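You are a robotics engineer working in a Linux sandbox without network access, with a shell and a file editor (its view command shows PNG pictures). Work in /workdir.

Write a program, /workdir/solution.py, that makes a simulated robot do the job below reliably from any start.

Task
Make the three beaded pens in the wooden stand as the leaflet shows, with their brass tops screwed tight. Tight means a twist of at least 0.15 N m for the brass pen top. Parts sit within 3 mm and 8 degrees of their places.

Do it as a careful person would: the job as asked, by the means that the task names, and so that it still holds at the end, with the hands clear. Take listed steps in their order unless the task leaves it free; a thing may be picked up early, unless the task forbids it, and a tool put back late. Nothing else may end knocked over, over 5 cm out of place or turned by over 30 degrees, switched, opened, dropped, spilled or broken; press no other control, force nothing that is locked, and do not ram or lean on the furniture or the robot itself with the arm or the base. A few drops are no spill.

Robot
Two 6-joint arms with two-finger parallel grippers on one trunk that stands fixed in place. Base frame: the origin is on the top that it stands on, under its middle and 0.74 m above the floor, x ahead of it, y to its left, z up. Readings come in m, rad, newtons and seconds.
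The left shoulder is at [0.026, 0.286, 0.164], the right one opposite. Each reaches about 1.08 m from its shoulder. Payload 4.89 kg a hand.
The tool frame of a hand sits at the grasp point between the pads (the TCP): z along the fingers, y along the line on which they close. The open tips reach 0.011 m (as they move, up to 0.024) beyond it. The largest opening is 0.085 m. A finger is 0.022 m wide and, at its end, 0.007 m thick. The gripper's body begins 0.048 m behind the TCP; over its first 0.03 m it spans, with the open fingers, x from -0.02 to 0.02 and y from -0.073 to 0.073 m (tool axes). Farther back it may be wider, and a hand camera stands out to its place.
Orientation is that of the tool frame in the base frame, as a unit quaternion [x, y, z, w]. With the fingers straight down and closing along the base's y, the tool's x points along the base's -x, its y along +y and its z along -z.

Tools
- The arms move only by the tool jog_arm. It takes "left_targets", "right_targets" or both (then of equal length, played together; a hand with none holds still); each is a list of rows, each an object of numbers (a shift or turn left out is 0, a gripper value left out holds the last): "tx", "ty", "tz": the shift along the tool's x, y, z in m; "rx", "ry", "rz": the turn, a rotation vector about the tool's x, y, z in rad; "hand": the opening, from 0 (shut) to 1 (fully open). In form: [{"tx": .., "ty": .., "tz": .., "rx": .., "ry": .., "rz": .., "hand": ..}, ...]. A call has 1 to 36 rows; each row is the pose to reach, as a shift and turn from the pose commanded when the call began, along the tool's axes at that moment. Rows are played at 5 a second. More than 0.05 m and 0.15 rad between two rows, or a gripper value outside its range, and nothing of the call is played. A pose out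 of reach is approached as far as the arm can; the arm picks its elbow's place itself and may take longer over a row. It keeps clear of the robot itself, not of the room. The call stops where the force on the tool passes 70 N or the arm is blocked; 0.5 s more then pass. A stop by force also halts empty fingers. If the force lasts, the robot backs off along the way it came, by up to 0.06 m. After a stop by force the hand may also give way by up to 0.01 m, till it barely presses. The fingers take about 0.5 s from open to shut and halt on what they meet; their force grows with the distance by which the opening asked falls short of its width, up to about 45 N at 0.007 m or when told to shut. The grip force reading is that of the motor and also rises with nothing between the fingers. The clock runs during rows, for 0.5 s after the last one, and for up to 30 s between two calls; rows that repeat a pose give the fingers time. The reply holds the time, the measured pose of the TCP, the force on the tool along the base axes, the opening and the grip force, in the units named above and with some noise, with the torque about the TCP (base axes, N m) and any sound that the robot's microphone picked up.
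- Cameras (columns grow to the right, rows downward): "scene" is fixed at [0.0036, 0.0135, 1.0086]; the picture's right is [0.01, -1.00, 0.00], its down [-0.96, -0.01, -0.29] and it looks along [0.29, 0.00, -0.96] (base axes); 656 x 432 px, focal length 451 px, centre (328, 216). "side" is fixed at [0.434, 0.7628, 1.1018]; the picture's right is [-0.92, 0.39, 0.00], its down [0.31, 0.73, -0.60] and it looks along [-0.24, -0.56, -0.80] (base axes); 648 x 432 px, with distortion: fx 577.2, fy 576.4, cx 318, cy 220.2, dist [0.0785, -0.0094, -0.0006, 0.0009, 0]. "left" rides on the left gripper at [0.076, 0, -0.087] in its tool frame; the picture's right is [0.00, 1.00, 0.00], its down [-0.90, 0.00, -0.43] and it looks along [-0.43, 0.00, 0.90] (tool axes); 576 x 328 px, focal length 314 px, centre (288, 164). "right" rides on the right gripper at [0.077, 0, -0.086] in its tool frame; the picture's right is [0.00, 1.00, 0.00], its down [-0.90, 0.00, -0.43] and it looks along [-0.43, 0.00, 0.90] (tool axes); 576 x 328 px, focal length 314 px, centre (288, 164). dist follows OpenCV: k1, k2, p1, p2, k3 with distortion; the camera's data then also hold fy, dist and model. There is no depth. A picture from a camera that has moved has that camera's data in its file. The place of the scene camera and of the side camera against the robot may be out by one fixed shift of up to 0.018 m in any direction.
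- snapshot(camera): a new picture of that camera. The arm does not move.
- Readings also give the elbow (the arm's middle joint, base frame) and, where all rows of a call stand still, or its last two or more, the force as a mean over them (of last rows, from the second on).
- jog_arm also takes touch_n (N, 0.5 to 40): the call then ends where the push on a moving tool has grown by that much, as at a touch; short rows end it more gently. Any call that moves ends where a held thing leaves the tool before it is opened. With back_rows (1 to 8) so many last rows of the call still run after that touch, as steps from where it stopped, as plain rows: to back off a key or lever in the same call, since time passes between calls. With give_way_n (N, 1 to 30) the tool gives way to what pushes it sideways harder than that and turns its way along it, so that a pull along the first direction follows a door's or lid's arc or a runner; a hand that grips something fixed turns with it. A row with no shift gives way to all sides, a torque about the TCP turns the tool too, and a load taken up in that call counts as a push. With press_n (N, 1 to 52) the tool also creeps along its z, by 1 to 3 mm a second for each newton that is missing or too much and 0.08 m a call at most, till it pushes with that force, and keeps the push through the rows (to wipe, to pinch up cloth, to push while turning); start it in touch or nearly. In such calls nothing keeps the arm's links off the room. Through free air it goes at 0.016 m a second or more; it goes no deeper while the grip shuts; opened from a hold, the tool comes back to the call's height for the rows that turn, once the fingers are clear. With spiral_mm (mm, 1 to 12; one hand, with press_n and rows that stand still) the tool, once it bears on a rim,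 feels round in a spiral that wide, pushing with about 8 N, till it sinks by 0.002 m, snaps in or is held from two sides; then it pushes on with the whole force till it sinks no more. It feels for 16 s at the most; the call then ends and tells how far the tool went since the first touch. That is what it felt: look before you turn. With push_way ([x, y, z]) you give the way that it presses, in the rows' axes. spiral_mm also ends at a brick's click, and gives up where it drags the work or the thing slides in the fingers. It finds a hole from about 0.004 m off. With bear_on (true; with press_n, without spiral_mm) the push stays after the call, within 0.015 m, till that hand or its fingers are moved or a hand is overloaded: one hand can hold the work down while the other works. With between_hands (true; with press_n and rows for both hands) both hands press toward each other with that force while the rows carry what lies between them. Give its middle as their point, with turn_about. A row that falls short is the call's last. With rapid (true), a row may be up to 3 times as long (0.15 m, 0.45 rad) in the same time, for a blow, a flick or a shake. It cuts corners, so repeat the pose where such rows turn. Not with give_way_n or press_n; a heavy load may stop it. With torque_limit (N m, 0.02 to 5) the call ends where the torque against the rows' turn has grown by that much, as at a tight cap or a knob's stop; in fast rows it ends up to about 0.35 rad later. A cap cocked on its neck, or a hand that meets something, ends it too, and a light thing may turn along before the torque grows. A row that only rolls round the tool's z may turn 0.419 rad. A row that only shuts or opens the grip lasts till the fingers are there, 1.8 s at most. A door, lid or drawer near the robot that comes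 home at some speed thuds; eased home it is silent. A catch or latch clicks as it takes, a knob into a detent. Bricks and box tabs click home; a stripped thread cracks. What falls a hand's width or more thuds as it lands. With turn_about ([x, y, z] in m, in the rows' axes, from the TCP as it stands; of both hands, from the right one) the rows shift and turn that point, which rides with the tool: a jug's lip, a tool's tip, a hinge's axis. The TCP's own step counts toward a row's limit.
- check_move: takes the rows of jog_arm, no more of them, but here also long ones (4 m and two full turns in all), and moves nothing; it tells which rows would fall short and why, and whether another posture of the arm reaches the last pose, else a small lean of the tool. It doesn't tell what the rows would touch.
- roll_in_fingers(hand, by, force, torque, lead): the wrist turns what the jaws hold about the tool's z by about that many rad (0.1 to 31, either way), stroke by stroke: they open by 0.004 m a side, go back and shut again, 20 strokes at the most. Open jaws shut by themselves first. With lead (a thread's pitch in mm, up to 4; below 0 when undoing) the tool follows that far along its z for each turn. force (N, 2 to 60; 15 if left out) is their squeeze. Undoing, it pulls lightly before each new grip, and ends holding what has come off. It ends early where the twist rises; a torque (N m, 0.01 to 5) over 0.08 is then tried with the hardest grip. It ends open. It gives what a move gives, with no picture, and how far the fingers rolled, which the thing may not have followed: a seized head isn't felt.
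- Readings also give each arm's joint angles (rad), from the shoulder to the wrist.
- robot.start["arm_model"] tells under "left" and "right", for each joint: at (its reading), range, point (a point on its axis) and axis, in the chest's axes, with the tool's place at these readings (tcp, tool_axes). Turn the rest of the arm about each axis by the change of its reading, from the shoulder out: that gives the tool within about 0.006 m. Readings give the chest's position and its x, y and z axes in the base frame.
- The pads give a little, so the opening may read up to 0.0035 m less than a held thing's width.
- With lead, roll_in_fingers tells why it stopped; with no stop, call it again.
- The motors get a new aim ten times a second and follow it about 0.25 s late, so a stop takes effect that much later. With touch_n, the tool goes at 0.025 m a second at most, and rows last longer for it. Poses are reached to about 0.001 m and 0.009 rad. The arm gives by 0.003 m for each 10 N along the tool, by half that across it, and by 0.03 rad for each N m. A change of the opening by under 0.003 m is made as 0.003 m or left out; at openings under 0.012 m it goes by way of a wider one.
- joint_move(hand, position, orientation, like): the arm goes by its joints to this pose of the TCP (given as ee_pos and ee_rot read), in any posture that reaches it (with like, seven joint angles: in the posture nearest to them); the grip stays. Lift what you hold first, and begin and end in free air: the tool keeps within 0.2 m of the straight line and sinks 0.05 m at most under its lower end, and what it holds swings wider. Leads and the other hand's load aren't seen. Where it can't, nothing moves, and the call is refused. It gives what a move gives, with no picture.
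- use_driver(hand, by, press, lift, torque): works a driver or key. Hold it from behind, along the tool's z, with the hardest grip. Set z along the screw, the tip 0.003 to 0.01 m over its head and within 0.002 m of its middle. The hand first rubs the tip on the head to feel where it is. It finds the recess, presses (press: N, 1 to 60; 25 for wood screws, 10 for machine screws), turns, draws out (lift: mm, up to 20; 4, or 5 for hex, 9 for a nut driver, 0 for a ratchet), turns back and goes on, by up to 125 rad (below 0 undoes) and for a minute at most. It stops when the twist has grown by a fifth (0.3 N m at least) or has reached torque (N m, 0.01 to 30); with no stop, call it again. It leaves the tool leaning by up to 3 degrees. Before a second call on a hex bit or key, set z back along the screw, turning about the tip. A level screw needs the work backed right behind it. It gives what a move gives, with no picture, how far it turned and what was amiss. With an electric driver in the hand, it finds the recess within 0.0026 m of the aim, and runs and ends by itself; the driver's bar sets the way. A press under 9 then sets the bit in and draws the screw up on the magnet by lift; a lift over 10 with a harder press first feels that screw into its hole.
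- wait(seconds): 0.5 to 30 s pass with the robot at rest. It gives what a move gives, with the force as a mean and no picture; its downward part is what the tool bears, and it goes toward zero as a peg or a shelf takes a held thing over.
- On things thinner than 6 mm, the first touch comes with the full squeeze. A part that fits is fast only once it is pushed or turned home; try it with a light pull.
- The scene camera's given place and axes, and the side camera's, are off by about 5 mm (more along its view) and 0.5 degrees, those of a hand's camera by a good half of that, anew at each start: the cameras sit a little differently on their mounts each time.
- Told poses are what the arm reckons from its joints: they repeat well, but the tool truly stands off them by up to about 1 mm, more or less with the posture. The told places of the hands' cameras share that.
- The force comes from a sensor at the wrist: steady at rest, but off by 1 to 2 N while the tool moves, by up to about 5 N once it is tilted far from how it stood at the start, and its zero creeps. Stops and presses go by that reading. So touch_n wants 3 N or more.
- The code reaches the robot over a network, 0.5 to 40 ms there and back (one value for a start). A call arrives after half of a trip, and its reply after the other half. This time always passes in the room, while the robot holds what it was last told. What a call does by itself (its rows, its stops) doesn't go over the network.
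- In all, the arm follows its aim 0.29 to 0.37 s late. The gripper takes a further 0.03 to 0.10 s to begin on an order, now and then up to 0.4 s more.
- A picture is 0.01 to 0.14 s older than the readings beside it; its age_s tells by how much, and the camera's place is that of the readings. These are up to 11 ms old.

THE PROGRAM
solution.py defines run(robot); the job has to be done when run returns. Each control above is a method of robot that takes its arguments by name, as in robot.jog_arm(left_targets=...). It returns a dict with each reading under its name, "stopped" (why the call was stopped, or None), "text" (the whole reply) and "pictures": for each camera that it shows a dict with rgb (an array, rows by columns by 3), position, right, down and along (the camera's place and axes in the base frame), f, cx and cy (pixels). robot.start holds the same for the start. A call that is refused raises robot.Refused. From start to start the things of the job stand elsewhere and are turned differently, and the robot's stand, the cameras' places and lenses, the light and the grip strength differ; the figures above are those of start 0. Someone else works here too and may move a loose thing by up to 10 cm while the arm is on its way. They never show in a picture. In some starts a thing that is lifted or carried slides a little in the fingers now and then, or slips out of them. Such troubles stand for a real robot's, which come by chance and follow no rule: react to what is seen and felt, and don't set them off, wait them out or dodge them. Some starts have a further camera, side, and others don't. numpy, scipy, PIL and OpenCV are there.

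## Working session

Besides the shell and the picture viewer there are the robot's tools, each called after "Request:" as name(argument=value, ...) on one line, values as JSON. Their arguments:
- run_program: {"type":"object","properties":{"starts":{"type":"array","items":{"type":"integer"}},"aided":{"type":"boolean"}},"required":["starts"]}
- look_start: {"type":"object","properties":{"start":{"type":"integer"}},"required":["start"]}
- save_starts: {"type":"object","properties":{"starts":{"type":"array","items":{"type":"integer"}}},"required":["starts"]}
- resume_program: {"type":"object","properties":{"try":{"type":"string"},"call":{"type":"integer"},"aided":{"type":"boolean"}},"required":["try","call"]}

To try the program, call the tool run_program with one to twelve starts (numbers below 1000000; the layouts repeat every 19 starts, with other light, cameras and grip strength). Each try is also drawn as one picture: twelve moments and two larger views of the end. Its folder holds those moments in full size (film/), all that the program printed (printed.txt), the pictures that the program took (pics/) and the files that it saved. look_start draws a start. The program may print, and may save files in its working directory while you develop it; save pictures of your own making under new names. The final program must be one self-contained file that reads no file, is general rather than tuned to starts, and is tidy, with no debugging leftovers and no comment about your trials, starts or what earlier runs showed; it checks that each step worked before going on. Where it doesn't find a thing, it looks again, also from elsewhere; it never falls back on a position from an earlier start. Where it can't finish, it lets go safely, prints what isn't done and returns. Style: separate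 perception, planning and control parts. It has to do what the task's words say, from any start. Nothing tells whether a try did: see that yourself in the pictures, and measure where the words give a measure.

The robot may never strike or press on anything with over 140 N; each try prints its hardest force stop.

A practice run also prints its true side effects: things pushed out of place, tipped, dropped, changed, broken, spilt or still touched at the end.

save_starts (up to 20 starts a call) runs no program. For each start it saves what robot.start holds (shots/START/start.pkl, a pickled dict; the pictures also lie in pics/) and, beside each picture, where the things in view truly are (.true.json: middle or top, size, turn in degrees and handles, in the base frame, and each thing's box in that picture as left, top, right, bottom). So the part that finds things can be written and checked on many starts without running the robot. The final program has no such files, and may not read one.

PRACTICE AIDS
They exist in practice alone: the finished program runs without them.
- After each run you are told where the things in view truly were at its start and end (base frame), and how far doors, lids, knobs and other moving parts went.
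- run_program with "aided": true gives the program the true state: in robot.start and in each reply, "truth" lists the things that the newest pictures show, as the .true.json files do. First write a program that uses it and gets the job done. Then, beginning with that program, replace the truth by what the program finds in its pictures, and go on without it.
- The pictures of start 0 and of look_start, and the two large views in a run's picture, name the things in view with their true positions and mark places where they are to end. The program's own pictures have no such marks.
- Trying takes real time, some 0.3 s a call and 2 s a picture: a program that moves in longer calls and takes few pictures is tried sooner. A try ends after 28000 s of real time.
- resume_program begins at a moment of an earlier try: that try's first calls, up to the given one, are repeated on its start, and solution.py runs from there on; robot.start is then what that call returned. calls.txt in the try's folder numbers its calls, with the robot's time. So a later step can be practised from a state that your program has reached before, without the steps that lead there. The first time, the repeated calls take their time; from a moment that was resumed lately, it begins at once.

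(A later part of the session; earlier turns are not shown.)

```bash
cd /workdir; cat src/q_plan.py src/g_scene.py
```

```text
# =============================================================================
# Planning: grasps, looks and placings
# =============================================================================

YAWS = np.arange(24) * np.pi / 12
PEN_GRIP, LYING_PEN_GRIP = 0.049, 0.028
LOOK_OPENING = 0.040
PRESS_RUN_UP = 0.04


def best_first(rated):
    """The options of (cost, option) pairs, the cheapest first."""
    return [option for _, option in sorted(rated, key=lambda pair: pair[0])]


def obstacles_of(scene, skip=(), ground=True):
    """What is in the way. skip lists things, and numbers of stacks, that the hand is to touch."""
    if scene.leaflet is None:
        return Obstacles(boxes=[(ORIGIN.moved([0.7, 0, 0]), np.array([0.42, 1.0, 0.275]))])
    found = Obstacles(boxes=[
        (scene.leaflet.carry(LEAFLET_SHEET).moved([0.012, 0, 0]), LEAFLET_HALF + [0.016, 0.008, 0.006]),
        (scene.leaflet.moved([WALL_BEHIND_LEAFLET + 0.5, 0, 0]), np.array([0.5, 2.0, 2.0])),
        *((ORIGIN.moved([0, side * (TABLE_SIZE[1] / 2 + 0.5), 0]), np.array([2.0, 0.5, 2.0])) for side in (1, -1))])
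    if ground:
        found.boxes.append((ORIGIN.moved(-0.5 * UP), np.array([2.0, 2.0, 0.5])))
    if scene.stand is not None:
        found.boxes.append((scene.stand, STAND_HALF + [0.001, 0.001, 0.022]))
    for board in scene.boards:
        if ground or not any(isinstance(thing, Thing) and scene.floor(thing.pose.p) > 0 for thing in skip):
            found.boxes.append((board.pose, BOARD_HALF + [0.0005, 0.0005, 0.004]))
        for peg in board.pose.to_base(board.pegs):
            found.rods += [(peg, peg + (COLLAR_HEIGHT - 0.003) * UP, 0.0045), (peg, peg + PIN_HEIGHT * UP, 0.0015)]
        for holder in board.pose.to_base(board.holders):
            found.rods.append((holder, holder + (HOLDER_HEIGHT - 0.005) * UP, 0.0115))
    for thing in scene.loose:
        if thing not in skip:
            ends = (PEN_POINT, PEN_END) if thing.kind.shape is BARREL else (0, 0)
            found.rods.append((*thing.pose.to_base(np.outer(ends, UP)), thing.kind.shape.radius + 0.0015))
    for index, stack in enumerate(scene.stacks):
        if stack and index not in skip:
            foot = scene.above(index, SEATED_PEN_HEIGHT)
            found.rods += [(foot, foot + (PEN_END + 0.007 * (BRASS_TOP in stack)) * UP, 0.009)]
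            if len(stack) > 1:
                found.rods += [(foot + (PEN_SHOULDER + 0.01) * UP, foot + stack_height(stack[1:4]) * UP, 0.015)]
    return found


def load_balls(held):
    """Balls that cover a held thing, whose pose is given in the tool frame."""
    if held is None:
        return np.empty((0, 4))
    if held.kind.shape is BARREL:
        return ball_row(*held.pose.to_base(np.outer((PEN_POINT + 0.004, PEN_END), UP)), 0.006, 16)
    return np.array([[*held.pose.p, held.kind.shape.radius + 0.002]])


def parks(side):
    """Places for an idle hand, from the usual one to those farther out of the way."""
    return [Pose(np.array([x, y * side, z]), attitude(yaw * side))
            for x, y, z, yaw in ((0.34, 0.42, 0.36, 0.0), (0.20, 0.56, 0.40, 1.0),
                                 (0.46, 0.34, 0.42, 0.0), (0.42, 0.17, 0.58, 0.0), (0.40, 0.03, 0.60, -0.5))]


def survey_poses(side, round_, wide):
    """Poses from which a hand's camera covers its half of the work place, or with wide, of the whole table.

    Each round looks from a little elsewhere.
    """
    stations = [(0.31, 0.38, 1.57), (0.31, 0.20, 1.57), (0.31, 0.02, 1.57)]
    if wide:
        stations += [(0.12, 0.13, 1.57), (0.12, 0.13, -2.6), (0.26, 0.10, -2.6), (0.36, 0.16, -1.0),
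                     (0.42, 0.40, -0.5), (0.26, 0.50, 1.57), (0.10, 0.55, -1.57)]
    shift, swing = 0.02 * np.sin(1.3 * round_), 0.3 * np.sin(2.2 * round_)
    return [Pose(np.array([x + shift, y * side, 0.32]), attitude((yaw + swing) * side)) for x, y, yaw in stations]


class Grasp(NamedTuple):
    """A tool pose that takes a thing, the opening to come with, and the way back from it to start from."""
    pose: Pose
    opening: float
    back: np.ndarray
    cost: float


def tool_at(centre, R, offset, beyond, width):
    """The tool pose with a part's centre between the pads: off their middle, and before their tips."""
    return Pose(centre - R @ [offset, 0, tip_reach(width) - beyond], R)


def upright_grasps(thing):
    shape, axis = thing.kind.shape, thing.pose.R[:, 2]
    lean = leaning(axis)
    if shape is BARREL:
        for yaw in YAWS:
            yield Grasp(Pose(thing.pose.to_base(PEN_GRIP * UP), lean @ attitude(yaw)), 0.026, 0.085 * axis, 0.0)
        return
    for spin, pitch in itertools.product(YAWS, (0, 0.3, -0.3, 0.52, -0.52)):
        R = lean @ attitude(bearing(thing.pose.R[:, 0]) + spin, pitch)
        wide_way = shape is FACETED and np.cos(6 * spin) > -0.9
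        for offset, beyond in itertools.product((0, 0.003, -0.003, 0.0055, -0.0055), (0.0065, 0.005, 0.0032)):
            pose = tool_at(thing.pose.p, R, offset, beyond, shape.width)
            cost = 6 * abs(pitch) + 200 * abs(offset) + 200 * (0.0065 - beyond) + 1.5 * wide_way
            yield Grasp(pose, 2 * shape.radius + 0.008, 0.04 * axis, cost)
            yield Grasp(pose, 2 * shape.radius + 0.0045, 0.04 * axis, cost + 0.5)


def deep_grasps(thing):
    """Grasps of a part on a peg that bear a hard pull: the finger tips reach nearly down to the board."""
    shape = thing.kind.shape
    for yaw, pitch, offset, height in itertools.product(
            YAWS, (0, 0.15, -0.15), (0, 0.003, -0.003), (0.0098, 0.012)):
        R = attitude(yaw, pitch)
        pose = tool_at(thing.pose.p, R, offset, 0.0, shape.width)
        depth = (pose.to_base(tip_corners(shape.width))[:, 2].min() - height) / np.cos(pitch)
        cost = 25 * abs(pitch) + 400 * abs(offset) + 1500 * (height - 0.0098)
        yield Grasp(pose.moved(depth * R[:, 2]), 2 * shape.radius + 0.011, 0.04 * UP, cost)


def set_down_pitch(held):
    """The pitch at which a held part is best set down, and what that costs.

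    A bead or top is stood up if the wrist can swing it far enough. Otherwise it is laid on its side, as a pen is.
    """
    shape, options = held.kind.shape, []
    for pitch in np.radians(np.arange(-45, 46, 5)):
        R = attitude(0, pitch)
        tilt = angle_between(R @ held.pose.R[:, 2], UP)
        if len(shape.open_ends) == 2:
            tilt = min(tilt, np.pi - tilt)
        lowest = (R @ held.pose.p)[2] - shape.reach(R @ held.pose.R, -UP)
        drop = max(lowest - (tip_corners(shape.width) @ R.T)[:, 2].min() + 0.0005, 0)
        stands = tilt < 0.45 and shape is not BARREL
        miss = (tilt / 0.2) ** 2 if stands else 25 + ((tilt - 1.55) / 0.25) ** 2
        options.append((miss + (drop / 0.003) ** 2, pitch))
    cost, pitch = min(options)
    return pitch, cost


def righting_grasps(thing):
    """Grasps of a fallen bead or top: best those from which the wrist sets it up, or else such as serve to move it."""
    shape, axis = thing.kind.shape, thing.pose.R[:, 2]
    yaws = bearing(axis) + np.array([0, np.pi]) if np.sin(thing.tilt) > 0.25 else YAWS[::2]
    attitudes = [(attitude(yaw, pitch), 0) for yaw in yaws for pitch in np.radians(np.arange(-45, 46, 9))]
    attitudes += [(attitude(yaw), 5) for yaw in YAWS]
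    for (R, askew), offset, beyond in itertools.product(attitudes, (0, 0.003, -0.003, 0.006, -0.006), (0.005, 0.0035)):
        pose = tool_at(thing.pose.p, R, offset, beyond, shape.width)
        _, cost = set_down_pitch(Thing(thing.kind, pose.inverse().carry(thing.pose)))
        cost = 0.3 * cost + askew + 60 * abs(offset) + 200 * (0.005 - beyond)
        yield Grasp(pose, shape.width + (0.012 if askew else 0.008), 0.04 * UP, cost)


def points_away(pen_pose, tool_axes):
    """Whether a pen points far enough along the fingers to be stood in a socket."""
    return angle_between(-pen_pose.R[:, 2], tool_axes[:, 2]) < 1.0


def lying_pen_grasps(thing):
    """Grasps of a pen that lies: best slanting toward its point, or else such as serve to move it."""
    axis = thing.pose.R[:, 2]
    for height, flip, pitch, bite in itertools.product(
            (LYING_PEN_GRIP, 0.02, 0.01, 0, -0.012, -0.026), (0, np.pi), np.radians([-45, -36, -18, 0]), (0.0032, 0.006)):
        R = attitude(bearing(axis) + flip, pitch)
        offset = (PAD_HALF_WIDTH + bite * np.sin(pitch)) * np.sign(pitch)
        pose = tool_at(thing.pose.to_base(height * UP), R, offset, bite * np.cos(pitch), BARREL.width)
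        placeable = points_away(thing.pose, R) and not flip
        if height >= 0.02 or not placeable:
            cost = 50 * (LYING_PEN_GRIP - height) - pitch / 2 if placeable else 8 + 50 * abs(height) - pitch
            yield Grasp(pose, 0.018, 0.04 * UP, cost + 300 * (0.006 - bite))


def clear_grasps(scene, thing, stuck):
    """For each attitude of the hand, the best grasp of a thing that leaves room for the fingers."""
    fallen_grasps = lying_pen_grasps if thing.kind.shape is BARREL else righting_grasps
    grasps = list((deep_grasps if stuck else upright_grasps if thing.upright else fallen_grasps)(thing))
    everything, beside = (obstacles_of(scene, [thing], ground).around(thing.pose.p, 0.2) for ground in (True, False))
    kept = []
    for opening in {grasp.opening for grasp in grasps}:
        group = [grasp for grasp in grasps if grasp.opening == opening]
        shut = hand_balls(thing.kind.shape.width)
        balls = carried(np.vstack([hand_balls(opening), shut[shut[:, 2] > 0.01]]), [grasp.pose for grasp in group])
        for grasp, hard, soft in zip(group, everything.gaps(balls).min(1), beside.gaps(balls).min(1)):
            if hard > 0.0004:
                crowding = 2 * np.exp(-soft / 0.002) + 0.5 * np.exp(-soft / 0.012)
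                kept.append(grasp._replace(cost=grasp.cost + crowding))
    worst_first = sorted(kept, key=lambda grasp: -grasp.cost)
    return list({grasp.pose.R.tobytes(): grasp for grasp in worst_first}.values())


class Reach(NamedTuple):
    """A grasp, the hand that makes it, and where the other hand waits."""
    hand: str
    park: Pose
    grasp: Grasp

    def resembles(self, reach):
        return (self.hand == reach.hand and length(self.park.p - reach.park.p) < 0.01
                and length(turn_between(self.grasp.pose.R, reach.grasp.pose.R)) < 0.29)


def tightness(gap):
    """The cost of a small gap within the robot, where the arm may refuse to go."""
    return 2 * np.exp((0.018 - np.maximum(gap, 0)) / 0.008)


def rooms(arms, hand, state, obstacles, places=None):
    """For each of some places of the other hand, by default its parks, that place and the room that it leaves."""
    return [(place, Room(arms, hand, state, HandState(place, LOOK_OPENING), obstacles))
            for place in (parks(arms[other(hand)].side) if places is None else places)]


def leverage(board, press, pull):
    """What share of a force that presses a board down at one place can pull at another before the board tips."""
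    insets = [BOARD_HALF[:2] + np.outer((1, -1), board.to_local(place)[:2]) for place in (press, pull)]
    return (insets[0] / np.maximum(insets[1], 0.001)).min()


def board_presses(arms, hand, scene, thing):
    """Tool poses in which shut fingers hold a board down beside a thing on it, leaning away from that."""
    board, found = scene.board_near(thing.pose.p).pose, []
    away = HandState(parks(arms[other(hand)].side)[0], LOOK_OPENING)
    room = Room(arms, hand, HandState(ORIGIN, 0.0), away, obstacles_of(scene))
    for yaw in YAWS:
        options = []
        for apart, swing, pitch in itertools.product((0.035, 0.045, 0.06, 0.08), (0, 0.5, -0.5), (0.5, 0.7, -0.6, -0.9)):
            spot = thing.pose.p - apart * heading(yaw)
            share = leverage(board, spot, thing.pose.p)
            if share > 0.3:
                R = attitude(yaw + swing + np.pi * (pitch < 0), pitch)
                tip = min(tip_corners(0.0) @ R.T, key=lambda corner: corner[2])
                pose = Pose(spot - tip, R).at_height(2 * BOARD_HALF[2] - tip[2])
                options.append((10 * max(0.6 - share, 0) + 10 * abs(apart - 0.05) + abs(swing), pose))
        if options:
            poses = [pose.moved(rise * UP) for _, pose in options for rise in (0.008, 0.02, PRESS_RUN_UP)]
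            things, robot = (gap.reshape(-1, 3).min(1) for gap in room.gaps(poses))
            found += sorted(((cost + tightness(gap), pose) for (cost, pose), gap, free in zip(options, robot, things)
                             if free > 0.005 and gap > Room.ROBOT_MARGIN), key=lambda pair: pair[0])[:4]
    return best_first(found)


def reaches(arms, scene, thing, present, stuck=False):
    """Ways to take a thing, the best first; present holds the hands' poses.

    For a thing that is stuck on its board, the other hand is not parked but holds that board down.
    """
    grasps, obstacles, rated = clear_grasps(scene, thing, stuck), obstacles_of(scene, [thing]), []
    poses = [pose for grasp in grasps for pose in (grasp.pose, grasp.pose.moved(grasp.back))]
    for hand in HANDS if grasps else ():
        q = arms[hand].joints([present[hand], *poses[::2]])
        effort = 0.04 * np.abs(q[1:, 5] - q[0, 5]) + np.maximum(-arms[hand].side * thing.pose.p[1], 0)
        state = HandState(ORIGIN, thing.kind.shape.width)
        presses = board_presses(arms, other(hand), scene, thing) if stuck else None
        for rank, (park, room) in enumerate(rooms(arms, hand, state, obstacles, presses)):
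            things, robot = (gap.reshape(-1, 2).min(1) for gap in room.gaps(poses))
            costs = effort + (0.05 if stuck else 0.2) * rank + tightness(robot)
            rated += [(grasps[k].cost + costs[k], Reach(hand, park, grasps[k]))
                      for k in np.flatnonzero((things > 0) & (robot > Room.ROBOT_MARGIN))]
    return best_first(rated)


def look_poses(room, place, near, taken=()):
    """Tool poses that show a place from close by and from another side than the tool poses taken, the best first."""
    def side_of(pose):
        return unit((pose.to_base(CAMERA_PLACE) - place)[:2])

    poses = [Pose(place + rise * UP + ahead * heading(yaw), attitude(yaw))
             for rise in (0.052, 0.09, 0.14, 0.2) for ahead in (0.0, 0.04, -0.04) for yaw in YAWS]
    things, robot = room.gaps(poses)
    free = (things > Room.TRAVEL_MARGIN) & (robot > Room.ROBOT_MARGIN)
    poses, rated = list(itertools.compress(poses, free)), []
    if not poses:
        return []
    rolls = room.arm.joints([near, *poses])[:, 5]
    for pose, roll, gap, sight in zip(poses, rolls[1:], robot[free], room.sights(poses, place)):
        apart = min((angle_between(side_of(pose), side_of(before)) for before in taken), default=np.pi)
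        away, slant = pose.p - place, angle_between(pose.to_base(CAMERA_PLACE) - place, UP)
        if sight > 0.003:
            rated.append((10 * away[2] + 12 * length(away[:2]) + 6 * max(0.4 - slant, 0) + 0.1 * abs(roll - rolls[0])
                          + 3 * max(1 - apart, 0) + tightness(gap) + 3 * max(1 - sight / 0.015, 0), pose))
    return best_first(rated)


def aligned(held, place, axis, yaw):
    """The tool pose that puts a held thing's middle at a place, with its axis along axis."""
    R = leaning(axis) @ attitude(yaw) @ leaning(-UP, held.pose.R[:, 2])
    return Pose(place - R @ held.pose.p, R)


def placing_yaws(room, held, place, rise, near):
    """The yaws at which a held thing can be brought straight down to a place, the best first."""
    poses = [aligned(held, place + height * UP, UP, yaw) for yaw in YAWS for height in np.linspace(0, rise, 4)]
    things, robot = (gap.reshape(-1, 4).min(1) for gap in room.gaps(poses))
    rolls = room.arm.joints([near, *poses[::4]])[:, 5]
    costs = np.exp(-things / 0.006) + 0.05 * np.abs(rolls[1:] - rolls[0]) + tightness(robot)
    return [YAWS[k] for k in np.argsort(costs) if things[k] > 0.003 and robot[k] > Room.ROBOT_MARGIN]


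def set_down_poses(room, held, spot, foresight):
    """Tool poses that set a held part on a spot of the table, the roomiest first.

    With foresight, the hand must also have room to take the part again, slanting toward its foot.
    """
    shape, (pitch, _) = held.kind.shape, set_down_pitch(held)
    outline = np.vstack([tip_corners(shape.width), held.pose.to_base(shape.points)])
    height = -(outline @ attitude(0, pitch).T)[:, 2].min()
    poses = [Pose(spot - R @ held.pose.p, R).at_height(height) for R in (attitude(yaw, pitch) for yaw in YAWS)]
    passed = [pose.moved(rise * UP) for rise in (0.012, 0.05) for pose in poses]
    for part in (pose.carry(held.pose) for pose in poses) if foresight else ():
        grip = part.to_base(LYING_PEN_GRIP * UP * (shape is BARREL)) + 0.02 * UP
        passed.append(tool_at(grip, attitude(bearing(part.R[:, 2]), -np.pi / 4), 0.0, 0.0, shape.width))
    things, robot = (gap.reshape(-1, len(YAWS)).min(0) for gap in room.gaps(passed))
    return [poses[k] for k in np.argsort(-np.minimum(robot, 0.05) - things)
            if things[k] > 0.008 and robot[k] > 2 * Room.ROBOT_MARGIN]


def free_spots(scene, near):
    """Open places on the table within easy reach; first come those that are roomy and near to a place."""
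    spots = np.array(list(itertools.product(np.arange(0.22, 0.46, 0.02), np.arange(-0.42, 0.43, 0.02), [0])))
    room = obstacles_of(scene, ground=False).gaps(spots @ np.eye(3, 4) + [0, 0, 0.008, 0.04])
    return best_first((length(spot - near) - 5 * gap, spot) for spot, gap in zip(spots, room) if gap > 0)


class Teamwork(NamedTuple):
    """One hand's hold on a pen's barrel, and the yaws between which the other can turn its top."""
    holder: str
    hold: Pose
    yaws: tuple


HOLD_HEIGHT, HOLD_OPENING, HOLD_RUN_UP = 0.064, 0.028, 0.05
SCREW_OPENING = TOP.width + 0.009


def screw_pose(centre, axis, yaw):
    return tool_at(centre, leaning(axis) @ attitude(yaw), 0.0, 0.0065, TOP.width)


def turning_range(room, centre, axis):
    """The widest run of yaws, high to low, through which a hand can turn a top."""
    yaws = np.arange(-2 * np.pi, 2 * np.pi, np.pi / 12)
    poses = [screw_pose(centre, axis, yaw) for yaw in yaws[:24]]
    things, robot = room.gaps(poses + [pose.moved(0.04 * UP) for pose in poses])
    free = np.tile(((things > 0.004) & (robot > Room.ROBOT_MARGIN)).reshape(2, -1).all(0), 2)
    roll = np.tile(room.arm.joints(poses)[:, 5], 2)
    best, first = (0.0, 0.0), 0
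    for k in range(len(yaws)):
        if not free[k]:
            first = k + 1
        elif k and abs(roll[k] - roll[k - 1]) > 1:
            first = k
        elif k > first and yaws[k] - yaws[first] > best[0] - best[1]:
            best = (yaws[k], yaws[first])
    return best


def teamworks(arms, scene, index):
    """Ways to hold the pen in a socket and to turn its top, the best first."""
    obstacles = obstacles_of(scene, [index])
    barrel, top = scene.above(index, HOLD_HEIGHT), scene.above(index, ROD_END_HEIGHT + 0.005)
    rated = []
    for holder, pitch, yaw in itertools.product(HANDS, np.radians([55, 48, 62]), YAWS):
        turner = other(holder)
        hold = tool_at(barrel, attitude(yaw, pitch), 0.0, 0.0105, BARREL.width)
        away = HandState(parks(arms[turner].side)[0], SCREW_OPENING)
        room = Room(arms, holder, HandState(hold, HOLD_OPENING), away, obstacles)
        gap = room.clearance(line(hold, hold.moved(-HOLD_RUN_UP * hold.R[:, 2]), 0.025))
        if gap < 0.002:
            continue
        high, low = turning_range(Room(arms, turner, away, HandState(hold, BARREL.width), obstacles), top, UP)
        if high - low > 1.2:
            cost = 4 / (high - low) + 2 * np.exp(-gap / 0.004) + 2 * abs(pitch - np.radians(55))
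            rated.append((cost, Teamwork(holder, hold, (high, low))))
    return best_first(rated)


# =============================================================================
# Perception: what is known of the table
# =============================================================================

@dataclass(eq=False)
class Thing:
    kind: Kind
    pose: Pose

    @property
    def tilt(self):
        return angle_between(self.pose.R[:, 2], UP)

    @property
    def upright(self):
        return self.tilt < 0.42


@dataclass(eq=False)
class Load(Thing):
    """A thing in a hand, posed in the tool frame, and the error in placing it by its size in the picture."""
    size_error: np.ndarray = field(default_factory=lambda: np.zeros(3))

    def body(self, hand):
        """Points round the thing in the base frame, with the hand at a pose."""
        return hand.carry(self.pose).to_base(1.05 * self.kind.shape.points)


@dataclass(eq=False)
class Board:
    pose: Pose
    pegs: np.ndarray
    holders: np.ndarray


class Scene:
    """Where things were last seen.

    loose lists the parts that seem to lie about, the likelier first; stacks lists, for each
    socket, the kinds of its pen and of what is on that.
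    """

    def __init__(self):
        self.leaflet = self.stand = None
        self.boards, self.loose = [], []
        self.stacks = [[] for _ in RECIPE]

    def socket(self, index):
        return self.stand.to_base(SOCKETS[index])

    def above(self, index, height):
        """The place at a height over the table, straight above a socket."""
        return self.socket(index) * [1, 1, 0] + height * UP

    def wanted(self):
        """The kinds of the parts that are not in the stand yet, one entry a part."""
        return [kind for parts, stack in zip(RECIPE, self.stacks) for kind in parts[len(stack):]]

    def on_table(self, place):
        return place[0] > self.leaflet.p[0] + WALL_BEHIND_LEAFLET - TABLE_SIZE[0]

    def off_peg(self, place):
        """How far a place is from the axis of the nearest peg."""
        pegs = np.vstack([board.pose.to_base(board.pegs) for board in self.boards])
        return np.linalg.norm((pegs - place)[:, :2], axis=1).min()

    def on_peg(self, place):
        return self.off_peg(place) < 0.008

    def seems_stuck(self, thing):
        """Whether a part sits up on a peg, but not as it would with the pin loose in its hole."""
        shape, place = thing.kind.shape, thing.pose.p
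        if shape is BARREL or not self.on_peg(place) or place[2] < COLLAR_HEIGHT + shape.half - 0.002:
            return False
        return self.off_peg(thing.pose.to_base(-shape.half * UP)) > PEG_PLAY or not thing.upright

    def board_near(self, place):
        return min(self.boards, key=lambda board: length(board.pose.p - place))

    def floor(self, points):
        """The height of the table or board under points."""
        height = np.zeros(np.shape(points)[:-1])
        for board in self.boards:
            over = (np.abs(board.pose.to_local(points)[..., :2]) < BOARD_HALF[:2] + 0.001).all(-1)
            height = np.where(over, 2 * BOARD_HALF[2], height)
        return height

    def brasswork(self):
        """The stand's rings and plate, each with a margin."""
        rings = [socket + circle(RING_RADIUS + 0.002, 0, 12) for socket in SOCKETS]
        return [self.stand.to_base(body) for body in (*rings, PLATE + corners(PLATE_HALF + 0.002))]

    def mask(self, view):
        """Hide from a view what could be taken for a loose part."""
        view.hide(leaflet_body(self.leaflet))
        if self.stand is None:
            return
        view.hide(self.stand.to_base(corners(STAND_HALF + 0.001) + STAND_HALF[2] * UP))
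        for index, stack in enumerate(self.stacks):
            if stack:
                view.hide(self.socket(index) + np.vstack([circle(0.008, 0, 8), circle(0.016, 0.12, 8)]))

    def spot(self, views, kind):
        """Likely poses of a loose part of a kind in masked views, as (score, pose)."""
        if kind.shape is not BARREL:
            return spot_parts(views, kind, self.floor(GRID))
        standing = in_holders(spot_standing_pens(views, kind), self.boards[0].pose)
        return likeliest_first(standing + [(0.5 * score, pose) for score, pose in spot_lying_pens(views, kind)])

    def respot(self, view, thing):
        """Correct the supposed place of a bead or top from a masked close view."""
        if thing.kind.shape is not BARREL:
            near = (pose for _, pose in self.spot([view], thing.kind) if length(pose.p - thing.pose.p) < 0.015)
            thing.pose = next(near, thing.pose)

    def take_in(self, views):
        """Renew everything from views over the whole table."""
        self.leaflet = self.leaflet or find_leaflet(views)
        if self.leaflet is None:
            raise Trouble("the leaflet was not found")
        for view in views:
            view.hide(leaflet_body(self.leaflet))
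        self.stand = find_stand(views, self.stand) or self.stand
        if self.stand is None:
            raise Trouble("the stand was not found")
        for view in views:
            self.mask(view)
        self._take_in_boards(views)
        wanted = self.wanted()
        self.loose = []
        for kind in dict.fromkeys(wanted):
            leads = [(score, pose) for score, pose in self.spot(views, kind) if self.on_table(pose.p)]
            least = 0.6 * min((score for score, _ in leads[:wanted.count(kind)]), default=0)
            self.loose += [Thing(kind, pose) for score, pose in leads if score > least]

    def _take_in_boards(self, views):
        found = find_boards(views)
        if self.boards:
            for pose in found:
                board = self.board_near(pose.p)
                if length(board.pose.p - pose.p) < 0.15:
                    board.pose = nearer_way(pose, board.pose)
            return
        if len(found) < 2:
            raise Trouble("the boards were not found")
        pens = [lead for kind, *_ in RECIPE for lead in spot_standing_pens(views, kind)]
        pen_board = max((way for pose in found for way in either_way(pose)),
                        key=lambda way: sum(score for score, _ in in_holders(pens, way)))
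        bead_board = max(found, key=lambda pose: length(pose.p - pen_board.p))
        self.boards = [Board(pen_board, TOP_PEGS, PEN_HOLDERS), Board(bead_board, BEAD_PEGS, np.empty((0, 3)))]

    def confirm_stand(self, views):
        """Renew the stand's pose from close views."""
        fit = fit_stand(views, self.stand)
        if fit.support < 0.3:
            raise Trouble("the stand is no longer where it was")
        self.stand = fit.pose

    def forget(self, doubted):
        self.loose = [thing for thing in self.loose if not doubted(thing)]

    def refine_around(self, views, thing):
        """Renew the boards and parts next to a thing from close views of it."""
        only_one = self.wanted().count(thing.kind) == 1
        self.forget(lambda lead: lead is not thing and (only_one and lead.kind == thing.kind
                                                        or length((lead.pose.p - thing.pose.p)[:2]) < 0.013))
        for board in self.boards:
            if length(board.pose.p - thing.pose.p) < 0.17:
                fit = fit_board(views, board.pose)
                if fit.support > 0.5 and fit.hits > 40:
                    board.pose = fit.pose
        for near in self.loose:
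            if near is not thing and near.kind.shape is not BARREL and length(near.pose.p - thing.pose.p) < 0.05:
                fit = study_part(views, near.kind, near.pose.p)
                if fit.support > 0.6 and fit.hits > 25:
                    near.pose = fit.pose

    def settle(self, thing):
        """Set a thing on the surface that must bear it, which is surer than its seen height."""
        if thing.kind.shape is not BARREL:
            self._settle_part(thing)
        elif not thing.upright:
            ends = thing.pose.to_base(np.outer(PEN_PAINT, UP))
            lowest = self.floor(ends) + BARREL.radius
            ends[:, 2] = np.where(ends[:, 2] < lowest + 0.004, lowest, ends[:, 2])
            axis = unit(ends[1] - ends[0])
            thing.pose = Pose(ends[0] - PEN_PAINT[0] * axis, leaning(axis))

    def _settle_part(self, thing):
        shape, (p, R) = thing.kind.shape, thing.pose
        if thing.tilt < 0.06:
            R = turn_z(bearing(R[:, 0]))
        grounds = [COLLAR_HEIGHT if self.on_peg(p) else float(self.floor(p))]
        if thing.tilt >= 0.06:
            grounds += [0.0, float(self.floor(p))]
        sink = min((p[2] - shape.reach(R, -UP) - ground for ground in grounds), key=lambda gap: abs(gap - 0.0007))
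        thing.pose = Pose(p - sink * UP * (abs(sink) < 0.004), R)
```

```bash
cd /workdir; cat src/p_arm.py; cat dev/mock.py; cat dev/spy.py
```

```text
# =============================================================================
# Planning: the robot's shape
# =============================================================================

MAX_OPENING = 0.0853
PAD_HALF_WIDTH = 0.011
CAMERA_PLACE = np.array([0.076, 0.0, -0.087])


def tip_reach(opening):
    """How far the finger tips stand beyond the TCP; they swing forward as they shut."""
    swing = 0.037 - (MAX_OPENING - opening) / 2
    return np.sqrt(0.0575 ** 2 - swing ** 2) - 0.033


def tip_corners(opening):
    """The two corners of the finger tips, as seen along the line on which they close."""
    return np.array([[x, 0, tip_reach(opening)] for x in (-PAD_HALF_WIDTH, PAD_HALF_WIDTH)])


def ball_row(a, b, radius, count):
    """Balls (x, y, z, radius) spread evenly from a to b."""
    return np.column_stack([np.linspace(a, b, count), np.full(count, radius)])


def hand_balls(opening):
    """Balls that cover the gripper and its camera, in the tool frame."""
    gap, tip = opening / 2, tip_reach(opening)
    knuckle = np.array([0.056 + 0.14 * gap, -0.058 - 0.6 * gap])
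    heel = np.array([gap + 0.022, tip - 0.044])
    finger = []
    for z in (0.0035, 0.009, 0.016, 0.024, 0.032):
        finger.append(ball_row([-0.008, gap + 0.0035, tip - z], [0.008, gap + 0.0035, tip - z], 0.004, 4))
    for z in (0.011, 0.019, 0.028):
        finger.append(ball_row([-0.006, gap + 0.008, tip - z], [0.006, gap + 0.008, tip - z], 0.006, 2))
    for x in (-0.009, 0.009):
        finger.append(ball_row([x, *heel], [x, *knuckle], 0.011, 5))
        finger.append(ball_row([x, gap + 0.012, tip - 0.043], [x, 0.020, -0.062], 0.011, 3))
    finger = np.vstack(finger)
    return np.vstack([
        finger, finger * [1, -1, 1, 1],
        ball_row([0, -0.026, -0.076], [0, 0.026, -0.076], 0.024, 3),
        ball_row([0, 0, -0.115], [0, 0, -0.295], 0.044, 7),
        ball_row([-0.040, 0, -0.092], [-0.040, 0, -0.102], 0.026, 2),
        ball_row([0.046, 0, -0.114], [0.062, 0, -0.106], 0.010, 2),
        [[0.082, 0, -0.095, 0.024]]])


def carried(balls, poses):
    """Tool-frame balls at each of the poses."""
    P, R = np.array([q.p for q in poses]), np.array([q.R for q in poses])
    centres = P[:, None] + balls[:, :3] @ R.transpose(0, 2, 1)
    return np.concatenate([centres, np.broadcast_to(balls[:, 3:], centres.shape[:2] + (1,))], 2)


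class HandState(NamedTuple):
    """What a hand is like: where, how far open, and balls that cover its load (tool frame)."""
    pose: Pose
    opening: float
    load: np.ndarray = np.empty((0, 4))


class Arm:
    """Kinematics of one arm in its working posture: elbow up, wrist reaching forward."""
    FOOT_BALLS = 4

    def __init__(self, hand, start):
        model = start["arm_model"][hand]
        points = np.array(model["point"]) + start["chest position"]
        across = np.array(model["axis"][1])
        self.side = 1.0 if hand == "left" else -1.0
        self.base = points[0]
        self.limits = np.array(model["range"])[[0, 1, 3, 4, 5, 6]]
        self.insets = -self.side * (points - self.base) @ across
        flat = points - np.outer(points @ across, across)
        self.upper, self.fore = length(flat[3] - flat[1]), length(flat[4] - flat[3])
        self.wrist = length(flat[6, :2] - flat[5, :2])
        self.tool = points[5, 2] - model["tcp"][2] - start["chest position"][2]

    def _plane(self, swing):
        """The forward and leftward directions of the plane in which the arm bends."""
        h, zero = -self.side * swing, np.zeros_like(swing)
        return (np.stack([np.cos(h), np.sin(h), zero], -1),
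                np.stack([-np.sin(h), np.cos(h), zero], -1))

    def joints(self, poses):
        """Joint angles for each pose; NaN where it is out of reach."""
        P, R = np.array([q.p for q in poses]), np.array([q.R for q in poses])
        x, z = R[:, :, 0], R[:, :, 2]
        centre = P - self.tool * z - self.base
        with np.errstate(invalid="ignore", divide="ignore"):
            swing = (-self.side * np.arctan2(centre[:, 1], centre[:, 0])
                     - np.arcsin(self.insets[5] / np.hypot(centre[:, 0], centre[:, 1])))
            forward, left = self._plane(swing)
            axis = unit(np.cross(z, left))
            end = centre - self.wrist * axis
            out, high = (end * forward).sum(1), end[:, 2]
            elbow = np.arccos((out ** 2 + high ** 2 - self.upper ** 2 - self.fore ** 2)
                              / (2 * self.upper * self.fore))
        shoulder = np.arctan2(out, high) - np.arctan2(
            self.fore * np.sin(elbow), self.upper + self.fore * np.cos(elbow))
        nod = shoulder + elbow - np.arctan2(-axis[:, 2], (axis * forward).sum(1))
        lean = np.arccos(np.clip(-self.side * (z * left).sum(1), -1, 1))
        roll = -self.side * np.arctan2((np.cross(axis, -x) * z).sum(1), -(axis * x).sum(1))
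        return np.stack([swing, shoulder, elbow, nod, lean, roll], 1)

    def slack(self, q):
        """The least distance of any joint from its end; negative where out of reach."""
        room = np.minimum(q - self.limits[:, 0], self.limits[:, 1] - q).min(1)
        return np.nan_to_num(room, nan=-1.0)

    def _chain(self, q):
        forward, left = self._plane(q[:, 0])

        def along(angle):
            return np.sin(angle)[:, None] * forward + np.cos(angle)[:, None] * UP

        elbow = self.base + self.upper * along(q[:, 1])
        end = elbow + self.fore * along(q[:, 1] + q[:, 2])
        return -self.side * left, elbow, end, along(q[:, 1] + q[:, 2] - q[:, 3] + np.pi / 2)

    def poses(self, q):
        inward, _, end, axis = self._chain(q)
        z = (np.cos(q[:, 4:5]) * inward
             + np.sin(q[:, 4:5]) * self.side * np.cross(axis, inward))
        roll = -self.side * q[:, 5:6]
        x = -np.cos(roll) * axis - np.sin(roll) * np.cross(z, axis)
        P = end + self.insets[5] * inward + self.wrist * axis + self.tool * z
        return [Pose(p, R) for p, R in zip(P, np.stack([x, np.cross(z, x), z], -1))]

    def link_balls(self, q):
        """Balls that cover the links: (foot to upper arm, elbow to wrist), per posture."""
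        inward, elbow, end, axis = self._chain(q)
        base = np.broadcast_to(self.base, elbow.shape)
        shoulder, wrist = self.insets[1] * inward, end + self.insets[5] * inward

        def cover(*links):
            return np.concatenate([
                np.concatenate([np.linspace(a, b, n, axis=1), np.full((len(q), n, 1), r)], 2)
                for a, b, r, n in links], 1)

        return (cover((base - 0.14 * UP, base + 0.02 * UP, 0.072, self.FOOT_BALLS),
                      (base + 0.06 * inward, base + 0.15 * inward, 0.068, 3),
                      (base + shoulder, elbow + shoulder, 0.060, 10)),
                cover((elbow + shoulder, elbow, 0.066, 3),
                      (elbow, end, 0.048, 11),
                      (end - 0.025 * inward, wrist, 0.046, 5),
                      (wrist - 0.025 * axis, wrist + self.wrist * axis, 0.046, 4)))

    def balls(self, state):
        """Balls that cover the whole arm, with its hand and load, in one posture."""
        hand = carried(np.vstack([hand_balls(state.opening), state.load]), [state.pose])
        return np.concatenate([*self.link_balls(self.joints([state.pose])), hand], 1)


"""kinematic mock: runs the whole job on a true scene without physics or pictures. usage: mock.py [-j jitter] [-v] layouts..."""
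import sys,time,traceback; sys.path.insert(0,'/workdir/tmp'); sys.path.insert(0,'/workdir/dev')
import lib, pl
from lib import *
G=vars(lib)
STUCK=[k.name for p in RECIPE for k in p[1:]] if '-s' in sys.argv else []
VERB='-v' in sys.argv; FALL='-f' in sys.argv
class FV:
    def __init__(s,shot,lens,depth=0): s.hand=shot.hand; s.shot=shot; s.camera=shot.hand.carry(Pose(CAMERA_PLACE,np.eye(3)))
    def hide(s,b): pass
    def without(s,b): return s
class Mock:
    class Refused(Exception): pass
    def __init__(s,d,world):
        s.w=world; s.start=d['start']; s.arms={h:Arm(h,s.start) for h in HANDS}; s.r=dict(s.start); s.calls=s.rows=s.no=s.pics=0; s.notes=[]; s.inhand={h:None for h in HANDS}
    def pose(s,h): return Pose(np.array(s.r[h+'_ee_pos'],float),Rotation.from_quat(s.r[h+'_ee_rot']).as_matrix())
    def path(s,kw):
        h='left' if 'left_targets' in kw else 'right'; rows=kw[h+'_targets']; p=s.pose(h)
        return h,rows,[p.carry(Pose(np.array([r.get(k,0.) for k in('tx','ty','tz')]),turn([r.get(k,0.) for k in('rx','ry','rz')]))) for r in rows]
    def room(s,h,ob=Obstacles()): return Room(s.arms,h,HandState(ORIGIN,s.r[h+'_opening']),HandState(s.pose(other(h)),s.r[other(h)+'_opening']),ob)
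    def check_move(s,**kw):
        h,rows,P=s.path(kw); s.calls+=1; g=s.room(h).gaps(P)[1]; bad=(g<min(0.013,g[0]-.001)).any(); s.no+=bad
        return {'text':'fall short' if bad else 'ok'}
    def wait(s,seconds):
        s.calls+=1; s.r=dict(s.r,stopped=None)
        for h in HANDS:
            t=s.inhand[h]; s.r[h+'_contact_force']=[0,0,-1.0*bool(t and t.kind.name in STUCK and s.r[other(h)+'_opening']>.002)]
        return s.r
    def snapshot(s,camera): s.calls+=1; s.pics+=1; return {'pictures':{camera:None}}
    def jog_arm(s,**kw):
        h,rows,P=s.path(kw); s.calls+=1; s.rows+=len(rows)+2.5
        assert len(rows)<=36
        for a,b in zip([s.pose(h)]+P,P):
            t=turn_between(a.R,b.R); roll=length(t[:2])<1e-3 and length(a.p-b.p)<.002
            if length(a.p-b.p)>.05 or length(t)>(.419 if roll else .15): s.notes.append('STEP')
        g=s.room(h).gaps(P)[1].min()
        if g<.008: s.notes.append('robot%.0f@%d'%(g*1000,s.calls))
        s.r=dict(s.r); s.r[h+'_ee_pos']=P[-1].p; s.r[h+'_ee_rot']=Rotation.from_matrix(P[-1].R).as_quat()
        q=s.arms[h].joints(P[-1:])[0]; s.r[h+'_joint angles']=list(q)
        for r in rows:
            if 'hand' in r:
                o=r['hand']*MAX_OPENING
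                if o==0 and P[-1].p[2]<.09 and abs(P[-1].R[2,2])<.9 and not any(length(t.pose.p-P[-1].to_base([0,0,.018]))<.02 or t.kind.shape is BARREL for t in s.w.loose) and len(s.w.loose)>0: pass
                elif o==0:
                    c=P[-1].to_base([0,0,.018]); dist=lambda t:min(length(t.pose.to_base(UP*z*(t.kind.shape is BARREL))-c) for z in (-.01,.01,.03)); near=[t for t in s.w.loose if dist(t)<.03]
                    if near:
                        t=min(near,key=dist); s.w.loose.remove(t); o=t.kind.shape.width; s.inhand[h]=Thing(t.kind,P[-1].inverse().carry(t.pose))
                    else: o=.016 if c[2]>.12 else .01
                elif s.inhand[h]:
                    t=s.inhand[h]; s.inhand[h]=None; T=Thing(t.kind,P[-1].carry(t.pose))
                    if T.pose.p[2]<.035:
                        M[0].notes.append('sd%.0f'%np.degrees(T.tilt))
                        if T.kind.name in STUCK: M[0].notes.pop()
                        if T.tilt<.6 or (T.tilt>2.6 and T.kind is not BRASS_TOP): T.pose=Pose(T.pose.p,np.eye(3))
                        s.w.loose.append(T)
                s.r[h+'_opening']=o
        s.r['stopped']=None
        if VERB: print('  ',s.calls,h,len(rows),(P[-1].p*1000).round(),'yaw %.0f'%np.degrees(bearing(-P[-1].R[:,0])),'%.0f'%(1000*s.r[h+'_opening']))
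        return s.r
M=[None]
def take_in(sc,views):
    w=M[0].w; sc.leaflet,sc.stand,sc.boards=w.leaflet,w.stand,w.boards
    sc.loose=[Thing(t.kind,t.pose if t.kind.shape is BARREL else Pose(t.pose.p,np.eye(3))) for t in w.loose if t.kind in sc.wanted()]
def study(views,kind,place):
    t=min((t for t in M[0].w.loose if t.kind==kind),key=lambda t:length(t.pose.p-place)); return Fit(t.pose,50,50)
G.update(View=FV,calibrate=lambda s:None,study_loose=lambda v,t:study(v,t.kind,t.pose.p),fit_held_part=lambda v,h,s:Fit(h.pose,50,50),mouth_seen=lambda *a:True,shift_of=lambda *a:np.zeros(3),
  study_held=lambda v,h:Fit(h.pose,50,50),study_rod=lambda v,so,st:Pose(np.array([*so[:2],SEATED_PEN_HEIGHT]),np.eye(3)),last_in_place=lambda *a:True,
  study_top=lambda v,so,st:Pose(np.array([*so[:2],.149]),np.eye(3)),barrel_aside=lambda *a:np.zeros(3))
Scene.take_in=take_in; Scene.mask=Scene.confirm_stand=Scene.refine_around=lambda *a:None; Scene.spot=lambda *a:[]
def screw(s,hand,start,span):
    s.rig.jog(hand,[{"rz":float(m)} for m in np.linspace(0,span,int(span/.36)+2)]); M[0].notes.append('s%.1f'%span); return .2
Tightener.screw=screw
_fa=Rig.feel_along
def fa(s,hand,start,way,st,*a):
    if s.opening(hand)==0: st=[(PRESS_RUN_UP,.005)]; M[0].notes.append('P')
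    return _fa(s,hand,start,way,st,*a)
Rig.feel_along=fa
_T=Trouble.__init__
def tinit(s,m): _T(s,m); M[0].notes.append('['+m+'@%d]'%M[0].calls)
Trouble.__init__=tinit
_det=Room.detours
def det(s,a,b):
    M[0].notes.append('D')
    for x in _det(s,a,b): M[0].notes[-1]+='+'; yield x
Room.detours=det
def jitter(w,rng,arms):
    """move some loose beads/tops (and the stand) by up to 10 cm"""
    def far(): 
        a=rng.uniform(0,7); return heading(a)*rng.uniform(.04,.1)
    def ok(p,r,skip):
        ob=obstacles_of(w,skip,False); ob.rods+=TRUNK.rods+[(a.base*[1,1,0],a.base,.09) for a in arms.values()]
        ob.boxes+=[(b.pose,BOARD_HALF) for b in w.boards]+[(w.leaflet.moved([.1,0,0]),np.array([.1,.22,.1]))]
        return ob.gaps(np.array([[*p,r]]))[0]>.008 and p[0]>.1
    for t in list(w.loose):
        if t.kind.shape is BARREL and FALL and rng.random()<.7:
            for _ in range(200):
                p=np.array([rng.uniform(.2,.45),rng.uniform(-.3,.3),.005]); a=heading(rng.uniform(0,7))
                if all(ok(p+a*z,.002,[t]) for z in np.linspace(-.044,.09,12)): t.pose=Pose(p,leaning(a)); break
            continue
        if t.kind.shape is BARREL or rng.random()>.5: continue
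        for _ in range(20):
            p=(t.pose.p+far())*[1,1,0]+UP*t.kind.shape.half
            if ok(p,.012,[t]): t.pose=Pose(p,turn_z(rng.uniform(0,7))@turn([rng.choice([0,*t.kind.shape.lies_at]) if FALL and t.kind.shape in (TOP,ROUND) else 0,0,0])); t.pose=t.pose.at_height(t.kind.shape.reach(t.pose.R,-UP)); break
if __name__=='__main__':
    args=[a for a in sys.argv[1:] if a[0]!='-']
    for a in args:
        k,_,seed=a.partition(':'); k=int(k); d=pl.D[k]; d['k']=k; w=pl.true_scene(d)
        M[0]=m=Mock(d,w); t0=time.time()
        if seed: jitter(w,np.random.default_rng(int(seed)*100+k),m.arms)
        try: run(m)
        except Exception: traceback.print_exc()
        print(a,'calls',m.calls,'pics',m.pics,'t %.0f'%(m.rows/5),'no',m.no,'cpu %.0f'%(time.time()-t0),' '.join(m.notes)[:700],flush=True)
# ---- dev spy: logs results of perception and steps ----
def _mm(v): return '['+' '.join('%.1f'%(1000*x) for x in v)+']'
_R=[None]
def _truth(kind,near):
    r=_R[0]
    if not r or not r.truth: return None
    nm='top' if kind.shape is TOP else (('blue' if kind.colour=='navy' else kind.colour)+' beadable' if kind.shape is BARREL else kind.name)
    c=[t for t in r.truth if nm in t['name']]
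    if not c: return None
    return min(c,key=lambda t:length(np.array(t['centre'])-near))
def _err(kind,pose,up=0):
    p=pose.to_base(UP*(0.0235 if kind.shape is BARREL else 0))
    t=_truth(kind,p)
    return '' if t is None else ' ERR'+_mm(p-t['centre'])+' ttilt %s'%t.get('tilt')
def _fit(f): return '%s tilt %.1f sup %.2f hits %.0f'%(_mm(f.pose.p),np.degrees(angle_between(f.pose.R[:,2],UP)),f.support,f.hits)
def _spy(owner,name,show):
    fn=owner[name] if isinstance(owner,dict) else getattr(owner,name)
    def w(*a,**k):
        try: r=fn(*a,**k)
        except Trouble as e:
            if not getattr(e,'_l',0): log('  #%d t%.0f %s TROUBLE %s'%(_R[0].n,_R[0].t,name,e)); e._l=1
            raise
        try: s=show(r,*a,**k)
        except Exception as e: s='spyfail %r'%e
        if s is not None: log('  #%d t%.0f %s %s'%(_R[0].n,_R[0].t,name,s))
        return r
    if isinstance(owner,dict): owner[name]=w
    else: setattr(owner,name,w)
_G=globals()
_spy(_G,'study_part',lambda f,v,k,*a:'%s n%d %s%s'%(k.name,len(v),_fit(f),_err(k,f.pose)))
for _n in ('study_standing_pen','study_lying_pen'): _spy(_G,_n,lambda f,v,k,*a:'%s %s%s'%(k.name,_fit(f),_err(k,f.pose)))
_spy(_G,'as_gripped',lambda h,v,t:_mm(h.pose.p)+' size_err'+_mm(h.size_error)+_err(h.kind,v.hand.carry(h.pose)))
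_spy(_G,'shift_of',lambda r,v,t:'None' if r is None else _mm(r)+_err(t.kind,t.pose.moved(r)))
_spy(_G,'study_held',lambda f,v,h:'was %s now %s%s'%(_mm(h.pose.p),_fit(f),_err(h.kind,v.hand.carry(f.pose))))
_spy(_G,'study_last',lambda r,v,so,st,*a:'%s n%d %s%s'%(st[-1].name,len(v),_fit(r[0]),_err(st[-1],r[0].pose)))
_spy(_G,'study_rod',lambda r,v,so,st:'None' if r is None else 'tip '+_mm(r.to_base(PEN_END*UP))+_err(st[0],r))
_spy(_G,'fit_stand',lambda f,v,g:_fit(f)+' d'+_mm(f.pose.p-g.p))
_spy(_G,'barrel_aside',lambda r,*a:'None' if r is None else _mm(r))
_spy(_G,'reaches',lambda r,ar,sc,th,*a:'%s %d'%(th.kind.name,len(r))+(' %s cost %.1f'%(r[0].hand,r[0].grasp.cost) if r else ''))
_spy(Scene,'take_in',lambda r,s,v:'%d views; '%len(v)+', '.join('%s %s'%(t.kind.name,_mm(t.pose.p[:2])) for t in s.loose))
_spy(Rig,'feel_along',lambda r,s,h,p,w,st,*a:'%s went %.1f of %.1f z %.1f off %s F %s %s'%(h,r*1000,st[-1][0]*1000,1000*s.pose(h).p[2],_mm((s.pose(h).p-p.p-r*w)@p.R[:,:2]),s.reading[h+'_contact_force'],(s.reading['stopped'] or '')[:18]))
_spy(Rig,'agrees',lambda r,*a:None if r else 'NO')
_spy(Picker,'take',lambda r,s,t,*a,**k:r and '%s opening %.1f'%(r,1000*s.rig.opening(r)) or 'STUCK')
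_spy(Tightener,'spin',lambda r,s,h,a:None if r else 'stopped (span %.1f) z %.1f'%(a,1000*s.rig.pose(h).p[2]))
_spy(Tightener,'wring',lambda r,s,h,*a:'%.3f'%r)
_spy(Fitter,'add',lambda r,s,i:'DONE %s cpu %.0f'%(s.scene.stacks[i][-1].name,_tm.process_time()))
_spy(Tightener,'tighten',lambda r,s,i:'DONE %d'%i)
_spy(Tightener,'straighten',lambda r,s,i:'DONE %d'%i)
_spy(Tightener,'hold_barrel',lambda r,s,i:'%s span %.1f'%(r.holder,r.yaws[0]-r.yaws[1]))
_spy(Crew,'recount',lambda r,s,i:'%d -> %d'%(i,len(s.scene.stacks[i])))
_spy(Picker,'set_down',lambda *a:'')
_spy(Job,'regroup',lambda *a:'')
_spy(Crew,'survey',lambda *a,**k:None)
_spy(Rig,'jog',lambda r,s,h,rows,**k:'STOP '+s.reading['text'].split('\n')[-1][:200]+' | '+str(r)[:150] if (r and not k) or 'out of reach' in s.reading['text'] or 'heard' in s.reading['text'] else None)
_spy(Room,'detours',lambda *a:'')
_run=run
def run(robot):
    _R[0]=_Rec(robot)
    try: _run(_R[0])
    except Exception: log(_tb.format_exc()); print(_tb.format_exc()[-300:])
    log('END calls %d t %.0f'%(_R[0].n,_R[0].t))
_spy(Rig,'resting_force',lambda r,s,h:'%s %s z %.1f op %.1f'%(h,r,1000*s.pose(h).p[2],1000*s.opening(h)))
_spy(Rig,'bear_down',lambda r,s,h,f:'%s F %s z %.1f %s'%(h,s.reading[h+'_contact_force'],1000*s.pose(h).p[2],s.reading['stopped']))
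_spy(Picker,'pull_off',lambda r,*a:'CAME' if r else 'STILL STUCK')
_spy(Scene,'seems_stuck',lambda r,s,t:'%s %s mouth off %.1f z %.1f tilt %.0f'%(r,t.kind.name,1000*s.off_peg(t.pose.to_base(-t.kind.shape.half*UP)),1000*t.pose.p[2],np.degrees(t.tilt)) if t.kind.shape is not BARREL and s.on_peg(t.pose.p) else None)
```

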